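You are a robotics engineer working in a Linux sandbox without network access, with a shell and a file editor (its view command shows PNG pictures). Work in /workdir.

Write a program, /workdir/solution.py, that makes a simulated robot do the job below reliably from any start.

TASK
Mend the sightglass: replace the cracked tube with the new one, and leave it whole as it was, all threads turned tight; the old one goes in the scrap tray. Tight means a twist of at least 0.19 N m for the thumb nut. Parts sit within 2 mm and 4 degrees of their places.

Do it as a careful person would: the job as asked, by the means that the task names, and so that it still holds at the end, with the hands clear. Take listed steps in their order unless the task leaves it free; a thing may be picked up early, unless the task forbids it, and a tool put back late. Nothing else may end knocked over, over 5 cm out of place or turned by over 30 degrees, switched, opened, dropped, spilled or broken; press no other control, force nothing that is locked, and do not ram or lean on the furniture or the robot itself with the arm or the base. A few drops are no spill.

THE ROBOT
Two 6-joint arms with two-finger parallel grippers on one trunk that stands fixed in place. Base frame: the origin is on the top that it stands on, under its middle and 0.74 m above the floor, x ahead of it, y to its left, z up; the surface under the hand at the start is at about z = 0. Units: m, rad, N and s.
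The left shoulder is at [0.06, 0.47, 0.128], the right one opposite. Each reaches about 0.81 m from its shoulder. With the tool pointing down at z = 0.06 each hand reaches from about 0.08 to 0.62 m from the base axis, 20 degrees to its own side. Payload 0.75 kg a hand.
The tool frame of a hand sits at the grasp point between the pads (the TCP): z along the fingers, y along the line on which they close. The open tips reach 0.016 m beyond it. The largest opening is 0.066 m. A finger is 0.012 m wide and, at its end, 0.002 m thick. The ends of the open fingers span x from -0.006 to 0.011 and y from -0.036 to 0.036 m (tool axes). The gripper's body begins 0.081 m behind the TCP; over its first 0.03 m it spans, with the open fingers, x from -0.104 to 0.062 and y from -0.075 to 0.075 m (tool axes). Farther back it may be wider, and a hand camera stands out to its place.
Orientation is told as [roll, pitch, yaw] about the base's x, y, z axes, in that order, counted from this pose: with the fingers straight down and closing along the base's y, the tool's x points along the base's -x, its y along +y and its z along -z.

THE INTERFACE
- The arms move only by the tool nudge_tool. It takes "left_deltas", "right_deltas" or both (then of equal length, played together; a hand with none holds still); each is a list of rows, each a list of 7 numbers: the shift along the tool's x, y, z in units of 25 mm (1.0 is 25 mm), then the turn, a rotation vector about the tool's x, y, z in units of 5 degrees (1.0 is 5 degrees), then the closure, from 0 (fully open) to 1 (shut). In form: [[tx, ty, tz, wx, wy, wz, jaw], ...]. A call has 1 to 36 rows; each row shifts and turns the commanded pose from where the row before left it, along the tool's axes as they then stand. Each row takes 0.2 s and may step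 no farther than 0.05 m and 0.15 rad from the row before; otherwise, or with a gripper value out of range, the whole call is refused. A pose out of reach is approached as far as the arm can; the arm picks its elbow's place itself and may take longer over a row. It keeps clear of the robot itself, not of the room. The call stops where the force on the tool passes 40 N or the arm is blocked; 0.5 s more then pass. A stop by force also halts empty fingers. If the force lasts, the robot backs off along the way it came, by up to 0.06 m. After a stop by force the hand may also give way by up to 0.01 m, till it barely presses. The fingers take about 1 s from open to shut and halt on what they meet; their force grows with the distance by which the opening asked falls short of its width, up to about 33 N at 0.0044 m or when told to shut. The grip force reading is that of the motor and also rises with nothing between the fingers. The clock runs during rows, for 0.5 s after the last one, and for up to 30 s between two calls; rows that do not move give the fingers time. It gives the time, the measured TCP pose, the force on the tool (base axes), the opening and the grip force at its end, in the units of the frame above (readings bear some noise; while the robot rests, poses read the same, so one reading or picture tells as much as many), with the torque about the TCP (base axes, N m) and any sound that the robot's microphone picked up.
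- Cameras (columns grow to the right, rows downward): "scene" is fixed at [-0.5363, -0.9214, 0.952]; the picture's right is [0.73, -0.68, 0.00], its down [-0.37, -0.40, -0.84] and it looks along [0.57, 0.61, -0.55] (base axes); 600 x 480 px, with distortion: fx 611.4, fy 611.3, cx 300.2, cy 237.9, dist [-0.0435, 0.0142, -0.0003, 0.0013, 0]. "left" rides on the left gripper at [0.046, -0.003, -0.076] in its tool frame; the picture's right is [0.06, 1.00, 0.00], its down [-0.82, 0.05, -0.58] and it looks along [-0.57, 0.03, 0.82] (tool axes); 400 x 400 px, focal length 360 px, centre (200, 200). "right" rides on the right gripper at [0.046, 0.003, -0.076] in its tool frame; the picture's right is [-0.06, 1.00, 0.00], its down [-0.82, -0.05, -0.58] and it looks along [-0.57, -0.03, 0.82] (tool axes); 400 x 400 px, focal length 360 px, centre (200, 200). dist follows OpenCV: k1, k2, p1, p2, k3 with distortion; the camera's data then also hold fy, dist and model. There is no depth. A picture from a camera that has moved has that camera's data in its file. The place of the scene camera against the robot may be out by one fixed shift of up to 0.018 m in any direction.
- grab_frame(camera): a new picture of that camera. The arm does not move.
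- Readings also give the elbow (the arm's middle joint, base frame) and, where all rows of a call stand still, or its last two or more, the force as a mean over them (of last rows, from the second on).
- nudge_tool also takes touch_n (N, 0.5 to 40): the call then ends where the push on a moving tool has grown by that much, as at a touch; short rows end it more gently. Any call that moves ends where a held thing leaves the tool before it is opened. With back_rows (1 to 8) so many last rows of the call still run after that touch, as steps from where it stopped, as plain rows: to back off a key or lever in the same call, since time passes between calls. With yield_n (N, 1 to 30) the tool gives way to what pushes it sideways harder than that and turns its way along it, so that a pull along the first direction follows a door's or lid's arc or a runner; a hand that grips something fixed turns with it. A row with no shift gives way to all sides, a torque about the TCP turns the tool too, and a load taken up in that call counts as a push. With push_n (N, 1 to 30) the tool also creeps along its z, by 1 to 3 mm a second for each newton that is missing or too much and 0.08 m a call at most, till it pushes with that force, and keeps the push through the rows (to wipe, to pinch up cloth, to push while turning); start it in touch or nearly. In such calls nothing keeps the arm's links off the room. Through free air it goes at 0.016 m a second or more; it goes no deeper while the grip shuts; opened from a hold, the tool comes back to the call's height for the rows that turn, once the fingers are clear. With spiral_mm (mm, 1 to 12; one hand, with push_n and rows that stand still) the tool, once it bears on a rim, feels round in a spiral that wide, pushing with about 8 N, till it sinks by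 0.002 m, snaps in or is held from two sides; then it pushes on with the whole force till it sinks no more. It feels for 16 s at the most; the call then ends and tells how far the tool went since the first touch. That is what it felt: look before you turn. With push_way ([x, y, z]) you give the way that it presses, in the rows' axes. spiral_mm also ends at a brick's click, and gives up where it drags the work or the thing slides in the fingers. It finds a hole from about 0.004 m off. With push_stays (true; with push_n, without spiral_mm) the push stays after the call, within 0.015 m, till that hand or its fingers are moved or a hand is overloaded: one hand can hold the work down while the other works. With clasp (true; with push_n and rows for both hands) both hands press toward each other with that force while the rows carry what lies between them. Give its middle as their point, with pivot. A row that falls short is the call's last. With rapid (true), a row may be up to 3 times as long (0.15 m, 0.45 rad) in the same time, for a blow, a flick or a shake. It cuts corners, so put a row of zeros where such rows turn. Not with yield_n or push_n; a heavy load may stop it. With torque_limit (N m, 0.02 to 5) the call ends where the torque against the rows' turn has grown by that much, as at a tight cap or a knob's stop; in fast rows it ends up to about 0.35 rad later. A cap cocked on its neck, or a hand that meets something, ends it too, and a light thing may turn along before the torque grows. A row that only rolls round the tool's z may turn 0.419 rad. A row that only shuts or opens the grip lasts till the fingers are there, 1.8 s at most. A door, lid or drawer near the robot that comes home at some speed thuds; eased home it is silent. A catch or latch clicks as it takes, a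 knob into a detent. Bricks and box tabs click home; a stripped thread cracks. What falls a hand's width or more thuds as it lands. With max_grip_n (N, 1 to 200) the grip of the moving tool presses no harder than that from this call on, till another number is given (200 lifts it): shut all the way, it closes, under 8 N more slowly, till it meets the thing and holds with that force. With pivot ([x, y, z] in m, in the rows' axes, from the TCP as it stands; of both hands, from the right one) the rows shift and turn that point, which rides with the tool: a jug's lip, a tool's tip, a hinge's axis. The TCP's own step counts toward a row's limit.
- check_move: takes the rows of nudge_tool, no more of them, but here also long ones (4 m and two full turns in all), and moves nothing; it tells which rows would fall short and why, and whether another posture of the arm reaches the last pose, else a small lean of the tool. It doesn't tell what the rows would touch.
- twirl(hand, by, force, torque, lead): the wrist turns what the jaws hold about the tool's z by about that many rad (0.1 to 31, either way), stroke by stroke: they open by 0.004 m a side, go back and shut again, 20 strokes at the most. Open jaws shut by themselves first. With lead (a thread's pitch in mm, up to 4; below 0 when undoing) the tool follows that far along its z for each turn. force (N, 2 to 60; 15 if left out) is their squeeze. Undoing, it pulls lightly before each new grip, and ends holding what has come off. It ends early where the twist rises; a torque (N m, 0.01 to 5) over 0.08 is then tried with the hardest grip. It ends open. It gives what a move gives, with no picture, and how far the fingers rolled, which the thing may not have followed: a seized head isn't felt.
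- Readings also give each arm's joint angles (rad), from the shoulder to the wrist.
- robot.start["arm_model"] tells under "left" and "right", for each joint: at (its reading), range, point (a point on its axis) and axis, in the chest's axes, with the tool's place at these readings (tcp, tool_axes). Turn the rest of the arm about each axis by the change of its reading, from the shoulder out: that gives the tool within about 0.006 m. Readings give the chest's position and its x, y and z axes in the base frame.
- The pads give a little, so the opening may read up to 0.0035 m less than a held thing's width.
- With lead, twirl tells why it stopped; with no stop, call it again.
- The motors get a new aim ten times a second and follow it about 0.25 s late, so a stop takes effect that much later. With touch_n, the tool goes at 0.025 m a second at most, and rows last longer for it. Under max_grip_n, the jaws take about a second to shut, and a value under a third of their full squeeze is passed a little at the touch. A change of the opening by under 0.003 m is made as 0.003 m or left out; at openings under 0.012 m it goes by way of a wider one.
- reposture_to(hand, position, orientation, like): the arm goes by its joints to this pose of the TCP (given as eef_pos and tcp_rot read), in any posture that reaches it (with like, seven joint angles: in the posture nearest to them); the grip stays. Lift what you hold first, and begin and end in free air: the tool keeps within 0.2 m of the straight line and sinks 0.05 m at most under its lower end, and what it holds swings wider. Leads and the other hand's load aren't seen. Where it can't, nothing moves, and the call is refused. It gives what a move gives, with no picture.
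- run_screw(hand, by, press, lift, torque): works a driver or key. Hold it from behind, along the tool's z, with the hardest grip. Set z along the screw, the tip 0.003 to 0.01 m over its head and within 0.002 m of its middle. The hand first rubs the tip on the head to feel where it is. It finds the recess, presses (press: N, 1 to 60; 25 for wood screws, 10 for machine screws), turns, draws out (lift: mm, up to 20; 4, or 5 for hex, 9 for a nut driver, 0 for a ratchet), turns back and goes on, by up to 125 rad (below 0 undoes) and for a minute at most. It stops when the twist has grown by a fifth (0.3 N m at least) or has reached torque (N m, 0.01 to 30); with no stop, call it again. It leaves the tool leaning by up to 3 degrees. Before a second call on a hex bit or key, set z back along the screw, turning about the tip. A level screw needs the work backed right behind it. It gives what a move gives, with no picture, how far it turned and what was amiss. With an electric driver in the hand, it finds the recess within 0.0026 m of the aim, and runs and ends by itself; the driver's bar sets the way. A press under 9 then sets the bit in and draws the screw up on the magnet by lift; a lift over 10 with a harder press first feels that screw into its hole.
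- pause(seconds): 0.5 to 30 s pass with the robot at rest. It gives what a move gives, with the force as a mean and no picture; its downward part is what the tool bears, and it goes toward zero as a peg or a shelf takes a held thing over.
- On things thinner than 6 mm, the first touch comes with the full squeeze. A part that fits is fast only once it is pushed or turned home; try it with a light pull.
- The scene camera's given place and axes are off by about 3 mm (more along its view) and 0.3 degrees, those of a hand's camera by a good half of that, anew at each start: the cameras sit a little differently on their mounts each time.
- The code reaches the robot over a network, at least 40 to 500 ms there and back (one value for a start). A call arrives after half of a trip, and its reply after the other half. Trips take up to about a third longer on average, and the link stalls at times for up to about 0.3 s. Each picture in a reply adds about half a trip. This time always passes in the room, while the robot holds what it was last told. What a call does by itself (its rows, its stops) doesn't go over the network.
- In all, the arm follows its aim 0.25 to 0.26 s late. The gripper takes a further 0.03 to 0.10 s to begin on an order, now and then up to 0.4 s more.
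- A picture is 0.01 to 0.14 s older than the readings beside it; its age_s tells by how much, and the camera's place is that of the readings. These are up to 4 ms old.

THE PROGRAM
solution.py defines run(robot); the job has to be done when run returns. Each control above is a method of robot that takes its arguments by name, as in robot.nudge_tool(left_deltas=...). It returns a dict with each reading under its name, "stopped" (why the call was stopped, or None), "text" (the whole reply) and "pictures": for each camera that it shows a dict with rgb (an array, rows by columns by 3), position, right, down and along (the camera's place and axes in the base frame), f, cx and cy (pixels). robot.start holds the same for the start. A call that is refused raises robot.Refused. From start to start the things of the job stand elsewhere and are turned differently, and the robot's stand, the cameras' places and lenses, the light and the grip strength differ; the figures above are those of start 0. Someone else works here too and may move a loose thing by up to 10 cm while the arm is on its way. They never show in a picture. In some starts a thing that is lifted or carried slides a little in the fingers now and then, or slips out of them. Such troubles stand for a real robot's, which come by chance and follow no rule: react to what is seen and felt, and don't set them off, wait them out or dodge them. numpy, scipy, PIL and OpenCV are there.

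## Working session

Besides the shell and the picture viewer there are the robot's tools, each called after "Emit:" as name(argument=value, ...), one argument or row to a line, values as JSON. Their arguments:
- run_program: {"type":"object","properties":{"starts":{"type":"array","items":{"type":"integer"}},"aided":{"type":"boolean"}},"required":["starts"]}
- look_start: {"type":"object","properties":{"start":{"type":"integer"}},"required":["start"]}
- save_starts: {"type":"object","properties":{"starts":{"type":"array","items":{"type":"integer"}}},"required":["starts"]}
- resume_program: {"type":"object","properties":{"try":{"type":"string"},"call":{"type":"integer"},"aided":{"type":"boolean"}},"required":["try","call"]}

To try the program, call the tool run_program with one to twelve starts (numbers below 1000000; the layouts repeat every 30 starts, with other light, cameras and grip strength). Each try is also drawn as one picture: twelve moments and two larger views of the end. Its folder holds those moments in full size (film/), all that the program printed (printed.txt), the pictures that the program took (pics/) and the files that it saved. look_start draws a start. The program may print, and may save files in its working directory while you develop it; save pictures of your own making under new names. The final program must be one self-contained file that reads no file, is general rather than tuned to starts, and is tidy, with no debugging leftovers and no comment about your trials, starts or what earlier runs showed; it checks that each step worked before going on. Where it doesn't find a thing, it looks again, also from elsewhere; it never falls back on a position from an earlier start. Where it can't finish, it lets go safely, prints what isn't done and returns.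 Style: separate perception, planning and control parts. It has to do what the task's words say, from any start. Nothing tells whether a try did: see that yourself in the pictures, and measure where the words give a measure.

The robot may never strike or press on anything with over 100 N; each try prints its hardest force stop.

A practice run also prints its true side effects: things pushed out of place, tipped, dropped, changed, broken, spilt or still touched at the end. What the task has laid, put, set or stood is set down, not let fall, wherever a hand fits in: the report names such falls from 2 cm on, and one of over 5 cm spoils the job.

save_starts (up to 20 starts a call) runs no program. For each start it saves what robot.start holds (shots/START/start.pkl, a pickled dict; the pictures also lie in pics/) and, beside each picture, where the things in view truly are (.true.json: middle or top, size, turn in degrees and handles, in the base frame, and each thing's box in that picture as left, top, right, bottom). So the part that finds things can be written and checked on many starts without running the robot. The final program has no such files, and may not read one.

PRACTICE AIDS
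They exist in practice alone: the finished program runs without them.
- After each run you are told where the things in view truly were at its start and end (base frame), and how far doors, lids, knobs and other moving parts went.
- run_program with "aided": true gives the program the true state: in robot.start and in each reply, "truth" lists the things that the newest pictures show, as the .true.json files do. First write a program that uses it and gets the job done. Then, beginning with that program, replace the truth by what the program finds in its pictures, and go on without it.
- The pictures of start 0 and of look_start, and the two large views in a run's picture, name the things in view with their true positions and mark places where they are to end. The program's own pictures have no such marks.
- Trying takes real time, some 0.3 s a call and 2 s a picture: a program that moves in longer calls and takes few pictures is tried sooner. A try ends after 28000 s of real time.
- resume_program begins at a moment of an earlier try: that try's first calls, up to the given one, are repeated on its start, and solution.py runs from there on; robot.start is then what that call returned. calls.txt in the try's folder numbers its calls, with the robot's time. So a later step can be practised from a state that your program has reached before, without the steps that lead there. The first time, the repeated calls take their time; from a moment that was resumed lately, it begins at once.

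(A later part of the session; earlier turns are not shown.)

```bash
cd /workdir && cat build.sh && wc -l src/*.py dev/*.py && cat dev/trace.py && cat dev/devtools.py && cat dev/after.sh
```

```text
#!/bin/bash
cd /workdir; if [ -z "$1" ]; then cat src/*.py > solution.py; else cat src/*.py dev/devtools.py "$@" > solution.py; fi; cat src/*.py dev/devtools.py > dev/lib.py; python3 -m py_compile solution.py
   190 src/10_geometry.py
   155 src/20_parts.py
   250 src/30_perception.py
    93 src/35_finding.py
    75 src/40_planning.py
   336 src/50_arm.py
   269 src/60_skills.py
   126 src/70_job.py
    66 dev/base.py
    46 dev/bundle.py
    69 dev/devtools.py
    31 dev/exp1.py
    29 dev/exp2.py
    21 dev/exp3.py
    40 dev/exp4.py
    27 dev/exp5.py
    18 dev/exp6.py
    19 dev/exp7.py
    11 dev/exp8.py
    18 dev/exp9.py
    44 dev/expbase.py
    12 dev/layouts.py
  1563 dev/lib.py
    26 dev/model0.py
    11 dev/mont.py
    34 dev/off.py
    15 dev/plot.py
    27 dev/pre224.py
     9 dev/t1.py
    17 dev/t2.py
    20 dev/t3.py
    12 dev/t4.py
    49 dev/t5.py
    54 dev/trace.py
   131 dev/vis0.py
  3913 total

# ---- tracing wrappers (dev only)
_fit=fit; _nfit=[0]; SAVE=True
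def fit(views,bodies,blur=4.0,anchors=None,screens=()):
    before={i:(anchors or {}).get(i,i.T) for i in [*views,*bodies] if i.spread is not None}
    _fit(views,bodies,blur,anchors,screens)
    if _log is None: return
    import inspect
    say('  fit',inspect.stack()[1].function,' '.join('%s:%.2f/%d'%(getattr(b,'name','b')[:7].replace(' ','_'),b.support,b.points) for b in bodies if b.points),*[('view' if isinstance(i,View) else 'body')+str(gap(T,i.T)*np.r_[[1e3]*3,[1/DEG]*3]) for i,T in before.items()])
    if SAVE:
        _nfit[0]+=1; os.makedirs('fits',exist_ok=True)
        im=cv2.resize(views[0].rgb,None,fx=1.25,fy=1.25,interpolation=cv2.INTER_CUBIC); im=(255*(im/255.)**0.7).astype(np.uint8)
        for b in bodies:
            o=Outline(views[0],b,[*bodies,*screens])
            if not len(o.own): continue
            o.search(5)
            for u,k in zip(o.pixels,o.match(1.0)[1]): cv2.circle(im,tuple(np.round((u+.5)*1.25-.5).astype(int).tolist()),1,(0,255,0) if k>.5 else (255,0,0),-1)
        cv2.putText(im,'%d %s'%(_log.n,inspect.stack()[1].function),(5,15),0,0.5,(255,255,0))
        cv2.imwrite('fits/%04d_%03d.jpg'%(_log.n,_nfit[0]),im[...,::-1])
_send=Hand.send
def _traced_send(self,rows,**o):
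    r=_send(self,rows,**o)
    e=[x for x in extra(r) if x.strip() and not x.startswith('stopped in row')]
    if e or (r['stopped'] and 'torque grew' not in r['stopped']): say('  !!',r['stopped'] or '',e)
    return r
Hand.send=_traced_send
def _wrap(cls,name,fmt=None):
    f=getattr(cls,name)
    def g(self,*a,**k):
        r=f(self,*a,**k)
        if _log is not None:
            h=self if isinstance(self,Hand) else self.hand
            part=[x.name for x in a if isinstance(x,Part)]
            goal=[x for x in a if isinstance(x,np.ndarray) and x.shape==(4,4)]
            say(name,part or '', r if isinstance(r,(bool,float,np.bool_)) else '','t%.0f'%h.reply['t'],'p',h.T[:3,3]*1e3,'yaw%.0f'%(heading(h.T)/DEG),('miss %s'%(gap(goal[0],h.T)*np.r_[[1e3]*3,[1/DEG]*3])) if goal and cls is Hand else '','w%.1f'%(h.opening*1e3),'Fz%.0f'%h.reading('contact_force')[2],'Tz%.2f'%h.reading('ft_torque')[2],tr(h.load or (a[0] if a and isinstance(a[0],Part) else None),h))
        return r
    setattr(cls,name,g)
def tr(part,h):
    if part is None or not _log.truth: return ''
    c=(h.T@part.hold if h.load is part else part.T)[:3,3]; nm=part.name.replace('upper ','rubber ').replace('lower ','rubber ')
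    L=[t for t in _log.truth if t['name']==nm and 'centre' in t]
    if not L: return ''
    t=min(L,key=lambda t:np.linalg.norm(t['centre']-c)); return 'TRUE %s foot %s tilt %s'%(t['centre'][:2],t['foot_top_z'][0],t['tilt'])
for n in ('descend','press'): _wrap(Hand,n)
for n in ('grasp','draw_out','release','twist','screw','unscrew','locate','insert','set_down'): _wrap(Worker,n)
def drive(robot,resume=None,until=99):
    global _log
    robot=_log=Log(robot)
    if resume: job,k0=restore(robot,*resume)
    else: job,k0=Job(robot),0
    for k,step in enumerate(job.steps()):
        if k0<=k<=until:
            say('=====',step.__name__); step(); checkpoint(robot,(job,k+1),step.__name__)
    return job


# ---------------- dev tools ----------------
import pickle, json, sys, os, time
np.set_printoptions(precision=2, suppress=True, linewidth=220)
class Log:
    def __init__(s,robot,replay=None):
        s._r=robot; s.start=robot.start; s.Refused=robot.Refused; s.n=0; s.t=0; s.old=[]
        if replay:
            L=readlog('/workdir/runs/'+replay[0]); s.start=L[0][2]; s.old=L[1:replay[1]+1]
        s.truth=s.start.get('truth')
        s._f=open('log.pkl','wb'); s.note('start',{},s.start)
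    def note(s,name,k,r):
        pickle.dump((name,k,r),s._f); s._f.flush()
    def __getattr__(s,name):
        def f(**k):
            if s.n<len(s.old):
                n0,k0,r=s.old[s.n]
                if n0!=name: raise RuntimeError('replay differs at %d: %s %s'%(s.n+1,n0,name))
            else:
                try: r=getattr(s._r,name)(**k)
                except s.Refused as e: r=dict(refused=str(e))
            s.n+=1; s.note(name,k,r)
            if 'refused' in r: raise s.Refused(r['refused'])
            s.truth=r.get('truth',s.truth); s.t=r.get('t',s.t); return r
        return f
def readlog(d):
    f=open(d+'/log.pkl','rb'); o=[]
    while True:
        try: o.append(pickle.load(f))
        except EOFError: return o
_out=None; _log=None
def say(*a):
    global _out
    if _out is None: _out=open('say.txt','w')
    print('[%s]'%(_log.n if _log else ''),*a,file=_out,flush=True)
def extra(r): return [l for l in r['text'].split('\n') if not l.startswith(('left_','right_','t:','chest','left joints','right joints'))]
def show(h,tag='',goal=None):
    r=h.reply; T=h.T
    say(tag,'t',r['t'],'p',T[:3,3]*1e3,'yaw %.1f tilt %.1f'%(heading(T)/DEG,tilt(T)/DEG),'' if goal is None else 'miss %s'%(gap(goal,T)*np.r_[[1e3]*3,[1/DEG]*3]),'w',h.opening,'g',h.reading('grasp_force'),'F',h.reading('contact_force'),'T',h.reading('ft_torque'),r['stopped'] or '',extra(r) or '')
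def truths(log,names=('nut','flange','seal','tube')):
    return '; '.join('%s %s y%s t%s'%(t['name'],t['centre'],t['yaw'],t['tilt']) for t in log.truth if any(n in t['name'] for n in names) and 'centre' in t)
def overlay(view,bodies,sc=1.5):
    im=cv2.resize(view.rgb,None,fx=sc,fy=sc,interpolation=cv2.INTER_CUBIC); im=(255*(im/255.)**0.7).astype(np.uint8)
    for b in bodies:
        o=Outline(view,b,bodies)
        if not len(o.own): continue
        o.search(5); w=o.match(1.0)[1]
        for u,k in zip(o.pixels,w): cv2.circle(im,tuple(np.round((u+.5)*sc-.5).astype(int).tolist()),1,(0,255,0) if k>.5 else (255,0,0),-1)
    return im
def save(ims,path,cols=3):
    h=max(i.shape[0] for i in ims);w=max(i.shape[1] for i in ims); W=np.zeros((h*((len(ims)+cols-1)//cols),w*min(cols,len(ims)),3),np.uint8)
    for k,i in enumerate(ims): W[k//cols*h:k//cols*h+i.shape[0],k%cols*w:k%cols*w+i.shape[1]]=i
    cv2.imwrite(path,W[...,::-1])
class _P(pickle.Pickler):
    def persistent_id(s,o):
        if isinstance(o,Log): return ('robot',)
        if isinstance(o,type) and globals().get(o.__name__) is o and o.__module__==Log.__module__: return ('g',o.__name__)
        if isinstance(o,(Shape,)) or type(o).__name__=='Kind':
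            for n,v in list(globals().items()):
                if v is o: return ('g',n)
class _U(pickle.Unpickler):
    def persistent_load(s,p): return s.robot if p[0]=='robot' else globals()[p[1]]
def checkpoint(robot,state,tag=''):
    _P(open('ck_%d.pkl'%robot.n,'wb')).dump((robot.start,state)); say('CHECKPOINT',robot.n,tag)
def restore(robot,run,n):
    u=_U(open('/workdir/runs/%s/ck_%d.pkl'%(run,n),'rb')); u.robot=robot; start,state=u.load()
    if robot is not None: robot.start=start; robot.n=n
    return state
#!/bin/bash
# after.sh N : say lines after call N of the newest run
d=$(ls -d /workdir/runs/*/ | tail -1); echo $d; awk -v n=$1 '{k=substr($1,2)+0; if(k>n) print}' $d/say.txt | cut -c1-${2:-230}
```

```bash
cd /workdir && cat src/10_geometry.py src/20_parts.py
```

```text
import cv2
import numpy as np
from scipy import ndimage
from scipy.spatial.transform import Rotation

# --------------------------------------------------------------------------------------
# Geometry
# --------------------------------------------------------------------------------------

MM = 0.001
DEG = np.pi / 180
FINGERS_DOWN = np.diag([-1.0, 1.0, -1.0])
BLUE_LINE = 2


def rot(vector):
    return cv2.Rodrigues(np.asarray(vector, float))[0]


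def rotvec(matrix):
    return Rotation.from_matrix(matrix).as_rotvec()


def pose(position=(0, 0, 0), axes=None):
    T = np.eye(4)
    T[:3, 3] = position
    if axes is not None:
        T[:3, :3] = axes
    return T


def inverse(T):
    return pose(-T[:3, :3].T @ T[:3, 3], T[:3, :3].T)


def apply(T, points):
    return np.asarray(points) @ T[:3, :3].T + T[:3, 3]


def orthonormal(matrix):
    u, _, v = np.linalg.svd(np.asarray(matrix, float))
    return u @ v


def upright(x, y, z=0.0, yaw=0.0):
    return pose((x, y, z), rot((0, 0, yaw)))


def pointing_down(position, yaw):
    return pose(position, rot((0, 0, yaw)) @ FINGERS_DOWN)


def raised(T, height):
    return pose((0, 0, height)) @ T


def at_height(T, z):
    return raised(T, z - T[2, 3])


def displaced(T, step):
    """T shifted by step[:3] and turned about its own origin by step[3:], in outer axes."""
    return pose(T[:3, 3] + step[:3], rot(step[3:]) @ T[:3, :3])


def gap(start, goal):
    """The step that displaces start to goal."""
    return np.r_[goal[:3, 3] - start[:3, 3], rotvec(goal[:3, :3] @ start[:3, :3].T)]


def heading(T):
    """Turn about the vertical, for parts and for a hand that points down alike."""
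    return np.arctan2(-T[0, 1], T[1, 1])


def tilt(T):
    return np.arccos(min(1.0, abs(T[2, 2])))


def wrapped(angle, period=2 * np.pi):
    return (angle + period / 2) % period - period / 2


def direction(angle):
    return np.array([np.cos(angle), np.sin(angle), 0.0])


def grid(centre, reach, step):
    """Places on a level square round centre."""
    x, y = np.meshgrid(*[np.arange(-r, r + step / 2, step) for r in np.broadcast_to(reach, 2)])
    return np.c_[x.ravel(), y.ravel(), 0 * x.ravel()] + centre


def spread(shift, turn):
    """Six standard deviations of a pose, each given as one number or as three."""
    return np.r_[np.broadcast_to(shift, 3), np.broadcast_to(turn, 3)] + 1e-7


class Shape:
    """A rigid thing made of parallel cylinders, with the edges that show in pictures.

    solids   (x, y, inner radius, outer radius, bottom, top): these hide what lies behind
    circles  (x, y, radius, z, contrast)
    walls    (x, y, radius, bottom, top, contrast): the two outlines of a cylinder
    lines    (from, to, contrast)
    blocks   (outward normals, offsets): convex lumps, which do so too
    contrast is +1 where the outside is brighter, -1 where it is darker, 0 for either, and
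    BLUE_LINE for a printed line.
    """

    def __init__(self, solids=(), circles=(), walls=(), lines=(), blocks=(), opaque=True):
        self.solids, self.circles, self.walls = list(solids), list(circles), list(walls)
        self.lines, self.blocks, self.opaque = list(lines), list(blocks), opaque

    def __add__(self, other):
        return Shape(self.solids + other.solids, self.circles + other.circles,
                     self.walls + other.walls, self.lines + other.lines,
                     self.blocks + other.blocks, self.opaque and other.opaque)

    def distance(self, points):
        """How far each point is from the thing, with its bores counted as filled."""
        x, y, z = np.asarray(points).T
        gaps = [np.maximum(np.hypot(x - cx, y - cy) - outer, np.maximum(z0 - z, z - z1))
                for cx, cy, _, outer, z0, z1 in self.solids]
        gaps += [(points @ normals.T - offsets).max(1) for normals, offsets in self.blocks]
        return np.min(gaps, axis=0)

    def hull(self):
        """Points round the rims of the solids."""
        ring = np.array([direction(a) for a in np.arange(0, 360, 15) * DEG])
        return np.concatenate([ring * outer + (x, y, z) for x, y, _, outer, *ends in self.solids
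                               for z in ends])

    def edges(self, eye, step):
        """Points on the edges as seen from eye: place, tangent, outward way, contrast."""
        runs = [(np.zeros((0, 3)), 0, 0, 0)]
        for x, y, r, z, contrast in self.circles:
            a = np.linspace(0, 2 * np.pi, max(16, int(2 * np.pi * r / step)), endpoint=False)
            out = np.c_[np.cos(a), np.sin(a), 0 * a]
            runs.append((out * r + (x, y, z), np.cross((0, 0, 1), out), out, contrast))
        for x, y, r, z0, z1, contrast in self.walls:
            dx, dy = eye[0] - x, eye[1] - y
            half = np.arccos(r / max(np.hypot(dx, dy), r))
            n = max(2, int((z1 - z0) / step))
            rise = np.outer(z0 + (z1 - z0) * (np.arange(n) + 0.5) / n, (0, 0, 1))
            for side in (half, -half):
                out = direction(np.arctan2(dy, dx) + side)
                runs.append((rise + out * r + (x, y, 0), (0, 0, 1), out, contrast))
        for a, b, contrast in self.lines:
            way = np.subtract(b, a)
            n = max(2, int(np.linalg.norm(way) / step))
            along = way / np.linalg.norm(way)
            runs.append((a + np.outer((np.arange(n) + 0.5) / n, way), along,
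                         np.cross(along, (0, 0, 1)), contrast))
        points, tangents, outward = (
            np.concatenate([np.broadcast_to(run[k], run[0].shape) for run in runs])
            for k in range(3))
        return points, tangents, outward, np.concatenate([np.full(len(r[0]), r[3]) for r in runs])

    def hides(self, points, eye, skin=0.3 * MM):
        """Which points lie behind this thing, as seen from eye."""
        ray = eye - points
        rise = np.where(abs(ray[:, 2]) < 1e-9, 1e-9, ray[:, 2])
        run = (ray[:, :2] ** 2).sum(1) + 1e-12
        hidden = np.zeros(len(points), bool)
        for x, y, inner, outer, z0, z1 in self.solids if self.opaque else ():
            a, b = (z0 + skin - points[:, 2]) / rise, (z1 - skin - points[:, 2]) / rise
            first, last = np.clip(np.minimum(a, b), 0, 1), np.clip(np.maximum(a, b), 0, 1)
            origin = points[:, :2] - (x, y)
            closest = np.clip(-(origin * ray[:, :2]).sum(1) / run, first, last)
            near, enter, leave = (np.hypot(*(origin + ray[:, :2] * t[:, None]).T)
                                  for t in (closest, first, last))
            in_wall = np.maximum(enter, leave) > inner + skin * (inner > 0)
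            hidden |= (last > first) & (near < outer - skin) & in_wall
        for normals, offsets in self.blocks:
            outside, closing = points @ normals.T - offsets + skin, -ray @ normals.T
            crossing = outside / np.where(abs(closing) < 1e-9, 1e-9, closing)
            first = np.where(closing >= 0, crossing, 0).max(1)
            hidden |= np.where(closing < 0, crossing, 1).min(1) > np.maximum(first, 0)
        return hidden


class Body:
    """A shape at a pose. With a spread, a fit to pictures may move it by about that much."""

    def __init__(self, shape, T, spread=None):
        self.shape, self.T, self.spread = shape, T, spread
        self.support = 0.0
        self.points = 0
        self.information = None


# --------------------------------------------------------------------------------------
# The parts. Each has its origin in the middle of its foot.
# --------------------------------------------------------------------------------------

ROD_PLACES = [0.044 * direction(k * 120 * DEG) for k in range(3)]
ROD_TOP = 0.160
LOWER_SEAL_SEAT, TUBE_SEAT, UPPER_SEAL_SEAT = 0.058, 0.061, 0.129
FLANGE_SEAT, NUT_SEAT, THREAD_START = 0.136, 0.146, 0.152


def polygon(corners, contrast=0):
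    return Shape(lines=[(corners[k - 1], corners[k], contrast) for k in range(len(corners))])


def box(half_x, half_y, top):
    corners = [(x * half_x, y * half_y, top) for x, y in ((1, 1), (-1, 1), (-1, -1), (1, -1))]
    block = np.r_[np.eye(3), -np.eye(3)[:2]], np.array([half_x, half_y, top, half_x, half_y])
    return polygon(corners) + Shape(blocks=[block])


def nut_shape():
    r, neck, top = 0.0124, 0.0235, 0.036
    return Shape([(0, 0, 0, r, neck, top), (0, 0, 0, 0.0068, 0, neck), (0, 0, 0, 0.009, 0, 0.003)],
                 [(0, 0, r, top, 1), (0, 0, r, neck, 1), (0, 0, 0.009, 0.001, 0)],
                 [(0, 0, r, neck, top, 1), (0, 0, 0.0068, 0.003, neck, 0)])


def flange_shape():
    bore, lip, rim = 0.0173, 0.0252, 0.0539
    return Shape([(0, 0, bore, rim, 0.005, 0.011), (0, 0, bore, 0.0193, 0.011, 0.030),
                  (0, 0, bore, lip, 0.030, 0.0337)],
                 [(0, 0, rim, 0.011, 0), (0, 0, rim, 0.005, 0), (0, 0, lip, 0.0337, 0),
                  (0, 0, bore, 0.0337, 1)]
                 + [(x, y, 0.0034, 0.011, 0) for x, y, _ in ROD_PLACES])


def stand_shape():
    rim, rod, shelf = 0.0539, 0.0029, 0.0594
    rods = Shape([(x, y, 0, rod, shelf, ROD_TOP) for x, y, _ in ROD_PLACES],
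                 [(x, y, rod, ROD_TOP - 0.0003, 0) for x, y, _ in ROD_PLACES],
                 [(x, y, rod, shelf, ROD_TOP, 0) for x, y, _ in ROD_PLACES])
    return rods + box(0.0601, 0.0697, 0.006) + Shape(
        [(0, 0, 0, rim, 0.0535, shelf), (0, 0, 0, 0.02, 0, 0.0535)], [(0, 0, rim, shelf, 0)])


def seal_shape(lid_up):
    hole, skirt, outer, top = 0.0179, 0.0225, 0.025, 0.011
    lid = (top - 0.003, top) if lid_up else (0, 0.003)
    return Shape([(0, 0, skirt, outer, 0, top), (0, 0, hole, outer, *lid)],
                 [(0, 0, outer, top, 1), (0, 0, outer, 0, 1), (0, 0, hole, lid[1], -1),
                  (0, 0, hole, lid[0], -1)])


def tube_shape(clear):
    inner, outer, top = 0.0183, 0.0219, 0.0755
    rings = [(0, 0, outer, z, BLUE_LINE) for z in (0.0147, 0.038, 0.0623)]
    return Shape([(0, 0, inner, outer, 0, top)],
                 [(0, 0, outer, top, 0), (0, 0, outer, 0, 0)] + (rings if clear else []),
                 [(0, 0, outer, 0, top, 0)], opaque=not clear)


def leaflet_shape():
    half, front, ridge, top = 0.21, -0.096, 0.055, 0.265
    face = np.array([0, -top, ridge - front]) / np.hypot(top, ridge - front)
    normals = np.array([face, (1, 0, 0), (-1, 0, 0), (0, 1, 0), (0, 0, 1)])
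    corners = [(-half, front, 0.004), (half, front, 0.004), (half, ridge, top), (-half, ridge, top)]
    offsets = np.array([face @ corners[0], half, half, -front, top])
    return polygon(corners) + Shape(blocks=[(normals, offsets)])


NUT, FLANGE, STAND = nut_shape(), flange_shape(), stand_shape()
NEW_TUBE, OLD_TUBE = tube_shape(True), tube_shape(False)
UPPER_SEAL, LOWER_SEAL = seal_shape(True), seal_shape(False)
TRAY, LEAFLET = box(0.0746, 0.0597, 0.036), leaflet_shape()
MAST = Shape([(0, 0, 0, 0.047, 0, 0.05), (0, 0, 0, 0.033, 0, 0.11)]
             + [(0.023 - z / 3, 0, 0, 0.025, z, z + 0.05) for z in np.arange(0.11, 0.5, 0.05)])
ARM_BASE = Shape([(0, 0, 0, 0.10, 0, 0.02), (0, 0, 0, 0.062, 0, 0.18)])

# The outline of one finger as its camera sees it, in tool axes, from its gripping face.
FINGER = np.array([[17.3, 23.8, -30.0], [8.2, 3.1, 16.5], [8.2, 0.0, 16.5],
                   [-1.5, 0.0, 16.5], [-21.7, 5.7, -40.0]]) * MM
FINGER_TIP = 0.0165
JAW_TRAVEL = 0.066


def finger_outlines(opening):
    return [FINGER * (1, side, 1) + (0, side * opening / 2, 0) for side in (-1, 1)]


def fingers_shape(opening):
    return Shape(lines=[(outline[k], outline[k + 1], 0)
                        for outline in finger_outlines(opening) for k in (0, 2, 3)])


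def hand_hull(opening):
    """Points on the fingers and under the gripper's body, in tool axes."""
    tip, root = np.linspace((8, 3, 16), (-2, 3, 16), 5), np.linspace((25, 45, -81), (-36, 45, -81), 5)
    finger = np.linspace(tip, root, 12).reshape(-1, 3) * MM + (0, opening / 2, 0)
    return np.concatenate([finger, finger * (1, -1, 1),
                           grid((-0.021, 0, -0.081), (0.083, 0.075), 0.015),
                           grid((-0.025, 0, -0.115), (0.105, 0.075), 0.03)])


class Part(Body):
    """A thing that the hands handle, with the way it is gripped.

    The TCP stands height above its foot and offset from its axis, in tool axes. The jaws
    come down with the given opening and read width when they hold it.
    """

    GRIPS = {NUT: (0.039, (0, 0, 0), 0.036, 0.0245),
             FLANGE: (0.036, (0, 0, 0), 0.066, 0.0483),
             NEW_TUBE: (0.075, (0, 0, 0), 0.058, 0.0427),
             OLD_TUBE: (0.075, (0, 0, 0), 0.056, 0.0427),
             UPPER_SEAL: (0.0225, (-0.0033, 0.0215, 0), 0.022, 0.007),
             LOWER_SEAL: (0.0215, (-0.0033, 0.0235, 0), 0.014, 0.0025)}

    def __init__(self, name, shape, T):
        super().__init__(shape, T)
        self.name = name
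        self.height, self.offset, self.opening, self.width = self.GRIPS[shape]
        self.hold = None

    def grip_pose(self, yaw, T=None):
        """The tool's pose for gripping the part where it is, or where it would be at T."""
        middle = apply(self.T if T is None else T, (0, 0, self.height))
        return pointing_down(middle, yaw) @ pose(self.offset)


class Glass:
    """The sight glass with each of its parts in its seat."""

    def __init__(self, stand):
        self.stand = Body(STAND, stand)
        self.lower_seal = Part("lower seal", LOWER_SEAL, raised(stand, LOWER_SEAL_SEAT))
        self.tube = Part("cracked tube", OLD_TUBE, raised(stand, TUBE_SEAT))
        self.upper_seal = Part("upper seal", UPPER_SEAL, raised(stand, UPPER_SEAL_SEAT))
        self.flange = Part("top flange", FLANGE, raised(stand, FLANGE_SEAT))
        self.nuts = [Part("thumb nut", NUT, self.on_rod(k, NUT_SEAT)) for k in range(3)]
        self.rod_yaws = heading(stand) + np.arange(3) * 120 * DEG
        self.seated = [self.lower_seal, self.tube, self.upper_seal, self.flange, *self.nuts]

    def on_rod(self, k, z):
        return self.stand.T @ pose(ROD_PLACES[k] + (0, 0, z))

    def bodies(self):
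        return [self.stand, *self.seated]

    def remove(self, part):
        self.seated.remove(part)

    def add(self, part):
        self.seated.append(part)
```

```bash
cd /workdir && cat src/30_perception.py src/35_finding.py src/40_planning.py
```

```text
# --------------------------------------------------------------------------------------
# Perception: fitting shapes to the edges in pictures
# --------------------------------------------------------------------------------------

def camera_pose(picture):
    axes = np.array([picture["right"], picture["down"], picture["along"]]).T
    return pose(picture["position"], orthonormal(axes))


class View:
    """A picture with its camera's pose. With a spread, a fit may correct that pose."""

    def __init__(self, picture, T=None, spread=None):
        self.rgb = np.asarray(picture["rgb"])
        self.T = camera_pose(picture) if T is None else T
        self.spread = spread
        self.information = None
        self.focal = np.array([picture["f"], picture.get("fy", picture["f"])])
        self.centre = np.array([picture["cx"], picture["cy"]]) - 0.5
        if "dist" in picture:
            K = np.eye(3)
            K[:2, :2], K[:2, 2] = np.diag(self.focal), self.centre
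            self.rgb = cv2.undistort(self.rgb, K, np.asarray(picture["dist"], float))
        self.tone = cv2.GaussianBlur(16 * np.sqrt(self.rgb.astype(np.float32) + 4), (0, 0), 0.8)
        self.gx = cv2.Sobel(self.tone, cv2.CV_32F, 1, 0, scale=1 / 8)
        self.gy = cv2.Sobel(self.tone, cv2.CV_32F, 0, 1, scale=1 / 8)
        blueness = self.tone @ np.float32([-0.4, -0.6, 1.0])
        self.blue = blueness - cv2.GaussianBlur(blueness, (0, 0), 3.0)
        self.clear = np.zeros(self.rgb.shape[:2], np.uint8)
        self.clear[3:-3, 3:-3] = 1

    def local(self, points):
        return (np.asarray(points) - self.T[:3, 3]) @ self.T[:3, :3]

    def project(self, points):
        X = self.local(points)
        return X[..., :2] / np.maximum(X[..., 2:], 1e-3) * self.focal + self.centre

    def rays(self, pixels):
        flat = (np.asarray(pixels) - self.centre) / self.focal
        return np.concatenate([flat, np.ones_like(flat[..., :1])], -1) @ self.T[:3, :3].T

    def on_plane(self, pixels, z):
        ray = self.rays(pixels)
        return self.T[:3, 3] + ray * (z - self.T[2, 3]) / np.minimum(ray[..., 2:], -1e-3)

    def index(self, points):
        """Row and column of each point; what is out of the picture falls on its border."""
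        X = self.local(points)
        pixels = X[..., :2] / np.maximum(X[..., 2:], 1e-3) * self.focal + self.centre + 0.5
        pixels = np.clip(pixels * (X[..., 2:] > 0.02), 0, np.array(self.clear.shape[::-1]) - 1)
        return pixels[..., 1].astype(int), pixels[..., 0].astype(int)

    def shows(self, points):
        """Which points fall on the part of the picture that the fingers leave free."""
        return self.clear[self.index(points)] > 0

    def mask_fingers(self, tool, opening):
        height = self.clear.shape[0]
        covered = np.zeros_like(self.clear)
        for side, outline in zip((-1, 1), finger_outlines(opening)):
            u = self.project(apply(tool, outline))
            outer, lower = u[0] + 3 * (u[0] - u[1]), u[4] + 2 * (u[4] - u[3])
            corner = (outer[0] + side * height, 3 * height)
            cv2.fillPoly(covered, [np.round([outer, *u, lower, corner]).astype(np.int32)], 1)
        self.clear[cv2.dilate(covered, np.ones((7, 7), np.uint8)) > 0] = 0

    def edge_candidates(self, pixels, normals, contrast, reach):
        """Offsets and strengths of the edges that cross each normal within reach pixels."""
        t = np.arange(-reach, reach + 0.01, 0.5)
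        tangents = np.c_[-normals[:, 1], normals[:, 0]]
        across = along = blue = 0
        for k in (-1.5, 0, 1.5):
            at = pixels[:, None] + normals[:, None] * t[:, None] + k * tangents[:, None]
            at = at.astype(np.float32)
            gx, gy, line = (cv2.remap(g, at[..., 0], at[..., 1], cv2.INTER_LINEAR) / 3
                            for g in (self.gx, self.gy, self.blue))
            blue = blue + line
            across = across + gx * normals[:, None, :1] + gy * normals[:, None, 1:]
            along = along + gx * tangents[:, None, :1] + gy * tangents[:, None, 1:]
        strength = np.sqrt((across ** 2).mean(2))
        fitting = np.sqrt((along ** 2).mean(2)) < 0.5 * strength + 0.3
        fitting &= across.mean(2) * contrast[:, None] >= 0
        printed = contrast == BLUE_LINE
        strength[printed], fitting[printed] = blue[printed], True
        a, b, c = strength[:, :-2], strength[:, 1:-1], strength[:, 2:]
        peak = (b > a) & (b >= c) & (b > 0.5) & fitting[:, 1:-1]
        offset = t[1:-1] + 0.25 * (a - c) / np.minimum(a - 2 * b + c, -1e-6)
        return np.where(peak, offset, 0), np.where(peak, b ** 2 / (b ** 2 + 4), 0)


class Outline:
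    """The edge points of one body that a view should show."""

    def __init__(self, view, body, others=(), spacing=5.0, clipped=True):
        eye = view.T[:3, 3]
        distance = np.linalg.norm(body.T[:3, 3] - eye)
        step = np.clip(spacing * distance / view.focal[0], 0.8 * MM, 8 * MM)
        own, tangents, outward, contrast = body.shape.edges(apply(inverse(body.T), eye), step)
        points = apply(body.T, own)
        keep = view.shows(points) | (not clipped)
        for other in {body, *others}:
            back = inverse(other.T)
            keep &= ~other.shape.hides(apply(back, points), apply(back, eye))
        self.view, self.body = view, body
        self.own, self.contrast, points = own[keep], contrast[keep], points[keep]
        self.pixels = view.project(points)
        t, o = (view.project(points + 1e-4 * v[keep] @ body.T[:3, :3].T) - self.pixels
                for v in (tangents, outward))
        normals = np.c_[t[:, 1], -t[:, 0]] / (np.linalg.norm(t, axis=1)[:, None] + 1e-12)
        self.normals = normals * np.where((normals * o).sum(1) < 0, -1, 1)[:, None]
        self.offsets = self.strengths = None

    def search(self, reach):
        self.offsets, self.strengths = self.view.edge_candidates(
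            self.pixels, self.normals, self.contrast, reach)

    def match(self, sigma):
        """Each point's distance to its edge, the trust in that, and its pixels per metre."""
        view, points = self.view, apply(self.body.T, self.own)
        moved = ((view.project(points) - self.pixels) * self.normals).sum(1)
        miss = self.offsets - moved[:, None]
        weight = self.strengths * np.exp(-0.5 * (miss / sigma) ** 2)
        if sigma < 2.5:
            weight = weight * (weight == weight.max(1, keepdims=True))
        total = weight.sum(1)
        X, n = view.local(points), self.normals * view.focal
        depth = np.maximum(X[:, 2:], 1e-3)
        slope = np.c_[n, -(n * X[:, :2] / depth).sum(1)] / depth @ view.T[:3, :3].T
        return (weight * miss).sum(1) / (total + 1e-9), total / (total + 0.15), slope, points


def fit(views, bodies, blur=4.0, anchors=None, screens=()):
    """Move all views and bodies that have a spread until the edges agree.

    blur is how many pixels the first guess may be off by; anchors are the poses that the
    spreads refer to, where these differ from the first guess; screens only hide edges.
    """
    free = [item for item in [*views, *bodies] if item.spread is not None]
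    anchors = {**{item: item.T for item in free}, **(anchors or {})}
    columns = {item: slice(6 * k, 6 * k + 6) for k, item in enumerate(free)}
    prior = np.concatenate([np.zeros(0)] + [item.spread ** -2.0 for item in free])
    stages = [s for s in (12.0, 8.0, 5.0, 3.0, 2.0, 1.4) if s <= blur] + [1.0, 1.0]
    for sigma in stages:
        outlines = [Outline(view, body, [*bodies, *screens]) for view in views for body in bodies]
        outlines = [outline for outline in outlines if len(outline.own)]
        for outline in outlines:
            outline.search(int(3 * sigma) + 2)
        for _ in range(4):
            H, g = np.zeros((len(prior), len(prior))), np.zeros(len(prior))
            trusts = {body: [np.zeros(0)] for body in bodies}
            for outline in outlines:
                miss, trust, slope, points = outline.match(sigma)
                trusts[outline.body].append(trust)
                J = np.zeros((len(miss), len(prior)))
                for item, sign in ((outline.view, -1), (outline.body, 1)):
                    if item in columns:
                        lever = np.cross(points - item.T[:3, 3], slope)
                        J[:, columns[item]] = sign * np.c_[slope, lever]
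                weight = trust / (4 * sigma ** 2)
                H += J.T @ (J * weight[:, None])
                g += J.T @ (weight * miss)
            if not free:
                break
            strayed = np.concatenate([gap(anchors[item], item.T) for item in free])
            step = np.linalg.solve(H + np.diag(prior), g - prior * strayed)
            for item in free:
                item.T = displaced(item.T, step[columns[item]])
                item.information = H[columns[item], columns[item]]
    for body in bodies:
        trust = np.concatenate(trusts[body])
        body.points, body.support = len(trust), trust.sum() / max(len(trust), 1)


def support(bodies):
    return sum(b.support * b.points for b in bodies) / max(1, sum(b.points for b in bodies))


class EdgeMap:
    """Edge strength of a view by direction, blurred, for scoring many guesses quickly."""

    BINS = 24

    def __init__(self, view, blur=1.5):
        power = (view.gx ** 2 + view.gy ** 2).mean(2)
        angle = np.arctan2(view.gy.mean(2), view.gx.mean(2))

        def soften(power, share=1.0):
            m = (power / (power + 9) * share * view.clear).astype(np.float32)
            m = cv2.GaussianBlur(cv2.dilate(m, None), (0, 0), blur)
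            return m - cv2.GaussianBlur(m, (0, 0), 8 * blur)

        maps = [soften(power, np.maximum(0, np.cos(angle - 2 * np.pi * k / self.BINS)) ** 8)
                for k in range(self.BINS)]
        either = np.maximum(maps, np.roll(maps, self.BINS // 2, 0))
        self.maps = np.concatenate([maps, either, [soften(view.blue.clip(0) ** 2)]])

    def layers(self, normals, contrast, roll=0.0):
        angle = np.arctan2(normals[:, 1], normals[:, 0]) + roll + np.pi * (contrast < 0)
        layer = np.round(angle / (2 * np.pi) * self.BINS).astype(int) % self.BINS
        return np.where(contrast == BLUE_LINE, 2 * self.BINS, layer + self.BINS * (contrast == 0))

    def best_shift(self, pixels, layers, reach):
        """The shift of all pixels, up to reach, that puts most of them on their edges."""
        height, width = self.maps.shape[1:]
        total = np.zeros((2 * reach + 1, 2 * reach + 1), np.float32)
        for (x, y), layer in zip(np.round(pixels).astype(int) - reach, layers):
            x0, y0 = max(x, 0), max(y, 0)
            x1, y1 = min(x + 2 * reach + 1, width), min(y + 2 * reach + 1, height)
            if x1 > x0 and y1 > y0:
                total[y0 - y:y1 - y, x0 - x:x1 - x] += self.maps[layer, y0:y1, x0:x1]
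        row, column = np.unravel_index(total.argmax(), total.shape)
        return total[row, column] / max(len(pixels), 1), np.array([column, row]) - reach


def align_roughly(view, bodies, item, reach, scales=(1.0,), rolls=(0.0,)):
    """Slide the bodies' outline over the picture and move item, a view or body, to match."""
    shown = bodies if item is view else [item]
    outlines = [Outline(view, body, bodies, spacing=8.0) for body in shown]
    pixels, normals, contrast = (np.concatenate([getattr(o, name) for o in outlines])
                                 for name in ("pixels", "normals", "contrast"))
    if len(pixels) < 10:
        return
    edges, middle, found = EdgeMap(view), pixels.mean(0), []
    for scale in scales:
        for roll in rolls:
            warped = (pixels - middle) @ (scale * rot((0, 0, roll))[:2, :2]).T + middle
            score, shift = edges.best_shift(warped, edges.layers(normals, contrast, roll), reach)
            found.append((score, warped + shift))
    target = max(found, key=lambda f: f[0])[1]
    anchor = item.T

    def misses(step):
        item.T = displaced(anchor, step * item.spread)
        seen = np.concatenate([view.project(apply(o.body.T, o.own)) for o in outlines])
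        return np.r_[(seen - target).ravel() / np.sqrt(len(target)), step]

    misses(least_squares(misses, np.zeros(6))[0])


def least_squares(misses, x, rounds=5):
    """Gauss-Newton on parameters of about unit size; gives the solution and its covariance."""
    for _ in range(rounds):
        r = misses(x)
        J = np.array([misses(x + 1e-3 * e) - r for e in np.eye(len(x))]).T / 1e-3
        covariance = np.linalg.inv(J.T @ J)
        x = x - covariance @ J.T @ r
    return x, covariance


# --------------------------------------------------------------------------------------
# Perception: searching pictures for things
# --------------------------------------------------------------------------------------

TABLE_CELLS = (61, 101)
TABLE = grid((0.15, 0.1, 0), (0.3, 0.5), 0.01)
SURE = 0.5


def outline_scores(view, edges, bodies, places):
    """How well the edges agree with the bodies, when these are shifted to each place."""
    scores = np.zeros(len(places))
    tile = 0.3 * np.linalg.norm(places - view.T[:3, 3], axis=1).min()
    tiles = np.floor((places[:, :2] - places[:, :2].min(0)) / tile) @ (1, 1000)
    for key in np.unique(tiles):
        members = np.flatnonzero(tiles == key)
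        middle = places[members].mean(0)
        if view.local(middle)[2] < 0.03:
            continue
        moved = [Body(body.shape, pose(middle) @ body.T) for body in bodies]
        outlines = [Outline(view, body, moved, spacing=7.0, clipped=False) for body in moved]
        points = np.concatenate([apply(o.body.T, o.own) for o in outlines])
        layers = np.concatenate([edges.layers(o.normals, o.contrast) for o in outlines])
        rows, columns = view.index(points + (places[members] - middle)[:, None])
        scores[members] = (edges.maps[layers, rows, columns] * view.clear[rows, columns]).mean(1)
    return scores


def search(views, build, places, turns=(np.eye(3),), count=3, blur=1.5, apart=0.015):
    """The best few poses, from places and turns, for the bodies that build makes of a pose."""
    maps = [EdgeMap(view, blur) for view in views]
    scores = np.array([sum(outline_scores(view, edges, build(pose(axes=turn)), places)
                           for view, edges in zip(views, maps)) for turn in turns])
    best, found = scores.max(0), []
    for _ in range(count):
        k = best.argmax()
        found.append((best[k], pose(places[k], turns[scores[:, k].argmax()])))
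        best[np.linalg.norm(places - places[k], axis=1) < apart] = -np.inf
    return found


def yaws(first, last, step):
    return [rot((0, 0, yaw * DEG)) for yaw in np.arange(first, last, step)]


def coloured_places(view, hues, z, count=3):
    """Where the largest patches of a strong colour lie, if they are at height z."""
    hsv = cv2.cvtColor(cv2.GaussianBlur(view.rgb, (0, 0), 0.8), cv2.COLOR_RGB2HSV).astype(float)
    mask = ((2 * hsv[..., 0] - hues[0]) % 360 < hues[1] - hues[0]) & (hsv[..., 1] > 110)
    labels, n = ndimage.label(ndimage.binary_closing(mask & (hsv[..., 2] > 35), iterations=2))
    sizes = np.bincount(labels.ravel(), minlength=2)[1:]
    places = [view.on_plane(np.array(ndimage.center_of_mass(labels == k + 1))[::-1], z)
              for k in np.argsort(-sizes)[:10] if sizes[k] >= 8]
    return [place * (1, 1, 0) for place in places if np.hypot(*place[:2]) < 0.8][:count]


def bare_table(views, things, centre):
    """For each place of TABLE, how far round it some view shows nothing but plain table."""
    bare = np.zeros(len(TABLE), bool)
    for view in views:
        seen, at = view.shows(TABLE), view.index(TABLE)
        for thing in things:
            back = inverse(thing.T)
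            seen &= ~thing.shape.hides(apply(back, TABLE + (0, 0, MM)), apply(back, view.T[:3, 3]))
        sample = seen & (np.linalg.norm(TABLE - centre, axis=1) < 0.3)
        if sample.sum() > 50:
            colour = cv2.GaussianBlur(view.tone, (0, 0), 1.0)[at]
            ratio = colour / np.median(colour[sample], axis=0)
            edge = np.sqrt((view.gx ** 2 + view.gy ** 2).mean(2))[at]
            bare |= seen & (abs(ratio.mean(1) - 1) < 0.15) & (np.ptp(ratio, axis=1) < 0.05) & (edge < 3)
    bare = ndimage.median_filter(bare.reshape(TABLE_CELLS[::-1]), 3)
    return 0.01 * ndimage.distance_transform_edt(np.pad(bare, 1))[1:-1, 1:-1].ravel()


def find_standing(views, shape, places, screens, count=3):
    """Bodies of this shape that stand upright at one of the places, the surest first."""
    def build(T):
        return [Body(shape, T)]

    found = []
    for _, T in search(views, build, places, count=count, blur=1.2, apart=0.02):
        body = Body(shape, T, spread((3 * MM, 3 * MM, 1.5 * MM), (0.2 * DEG, 0.2 * DEG, 0)))
        fit(views, [body], 3.0, screens=screens)
        if shape is FLANGE:
            turns = [body.T[:3, :3] @ turn for turn in yaws(-60, 60, 2)]
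            body.T = search(views, build, body.T[None, :3, 3], turns, count=1, blur=1.0)[0][1]
            body.spread[5] = 3 * DEG
            fit(views, [body], 2.0, screens=screens)
        if body.points > 25:
            found.append(body)
    return sorted(found, key=lambda body: -body.support)


# --------------------------------------------------------------------------------------
# Planning: room for the hands, routes, grips and places to put things
# --------------------------------------------------------------------------------------

ANY_YAW = np.arange(0, 360, 15) * DEG


class Unfinished(Exception):
    """A step that could not be done."""


class Bench:
    """What stands where."""

    def __init__(self, hands):
        self.things = [Body(MAST, np.eye(4))]
        self.things += [Body(ARM_BASE, upright(*hand.chain.points[0, :2])) for hand in hands]
        self.bare_within = None

    def without(self, *things):
        return [thing for thing in self.things if thing not in things]

    def clearance(self, points, *ignored):
        return min(thing.shape.distance(apply(inverse(thing.T), points)).min()
                   for thing in self.without(*ignored))


def route(bench, hand, goal):
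    """Poses that lead to goal over all that is in the way, and no higher than they must."""
    hull = hand.hull()
    stations = [hand.T, *hand.stations(hand.T, at_height(goal, hand.T[2, 3]), 0.022, 0.13)]
    needs = []
    for T in stations:
        z = 0.095 + (T[2, 3] - apply(T, hull)[:, 2].min())
        while z < 0.33 and bench.clearance(apply(at_height(T, z), hull), hand.load) < 0.014:
            z += 0.006
        needs.append(z)
    needs = ndimage.maximum_filter1d(needs, 3)
    needs[[0, -1]] = np.maximum(needs[[0, -1]], (hand.T[2, 3], goal[2, 3]))
    heights = np.minimum(np.maximum.accumulate(needs), np.maximum.accumulate(needs[::-1])[::-1])
    apart = np.abs(np.subtract.outer(*[np.arange(len(needs))] * 2))
    heights = (heights - 0.015 * apart).max(1)
    return [at_height(T, z) for T, z in zip(stations, heights)] + [goal]


def best_pose(bench, hand, poses, hull, *ignored, room=0.025):
    """Of these poses the one that leaves the hand enough room and needs the least roll."""
    def merit(T):
        clearance = min(bench.clearance(apply(T, hull), *ignored), room)
        return clearance - 0.002 * abs(hand.roll_at(T) - hand.q[5])

    for T in sorted(poses, key=merit, reverse=True):
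        if abs(hand.roll_at(T)) < 2.7 and hand.reaches(raised(T, 0.07)) and hand.keeps_clear(T):
            return T
    raise Unfinished(f"the {hand.side} hand cannot get to {np.round(poses[0][:3, 3], 3)}")


def parking_spot(bench, hands, part, near):
    """A bare place close to near, where each of the hands can put the part down and take it."""
    hull = part.shape.hull()
    places = TABLE[bench.bare_within > np.hypot(*hull[:, :2].T).max() + 0.012]
    for room in (0.05, 0.025):
        for place in sorted(places, key=lambda place: np.linalg.norm(place[:2] - near[:2])):
            spot = pose(place)
            if not all(0.2 < hand.radius(spot) < 0.53 for hand in hands):
                continue
            if bench.clearance(hull + place, part) < room:
                continue
            free = [bench.clearance(apply(part.grip_pose(yaw, spot), hand_hull(JAW_TRAVEL)), part)
                    > 0.015 for yaw in ANY_YAW[::2]]
            if np.mean(free) > 10 * room:
                return spot
    raise Unfinished(f"there is no free place for the {part.name}")
```

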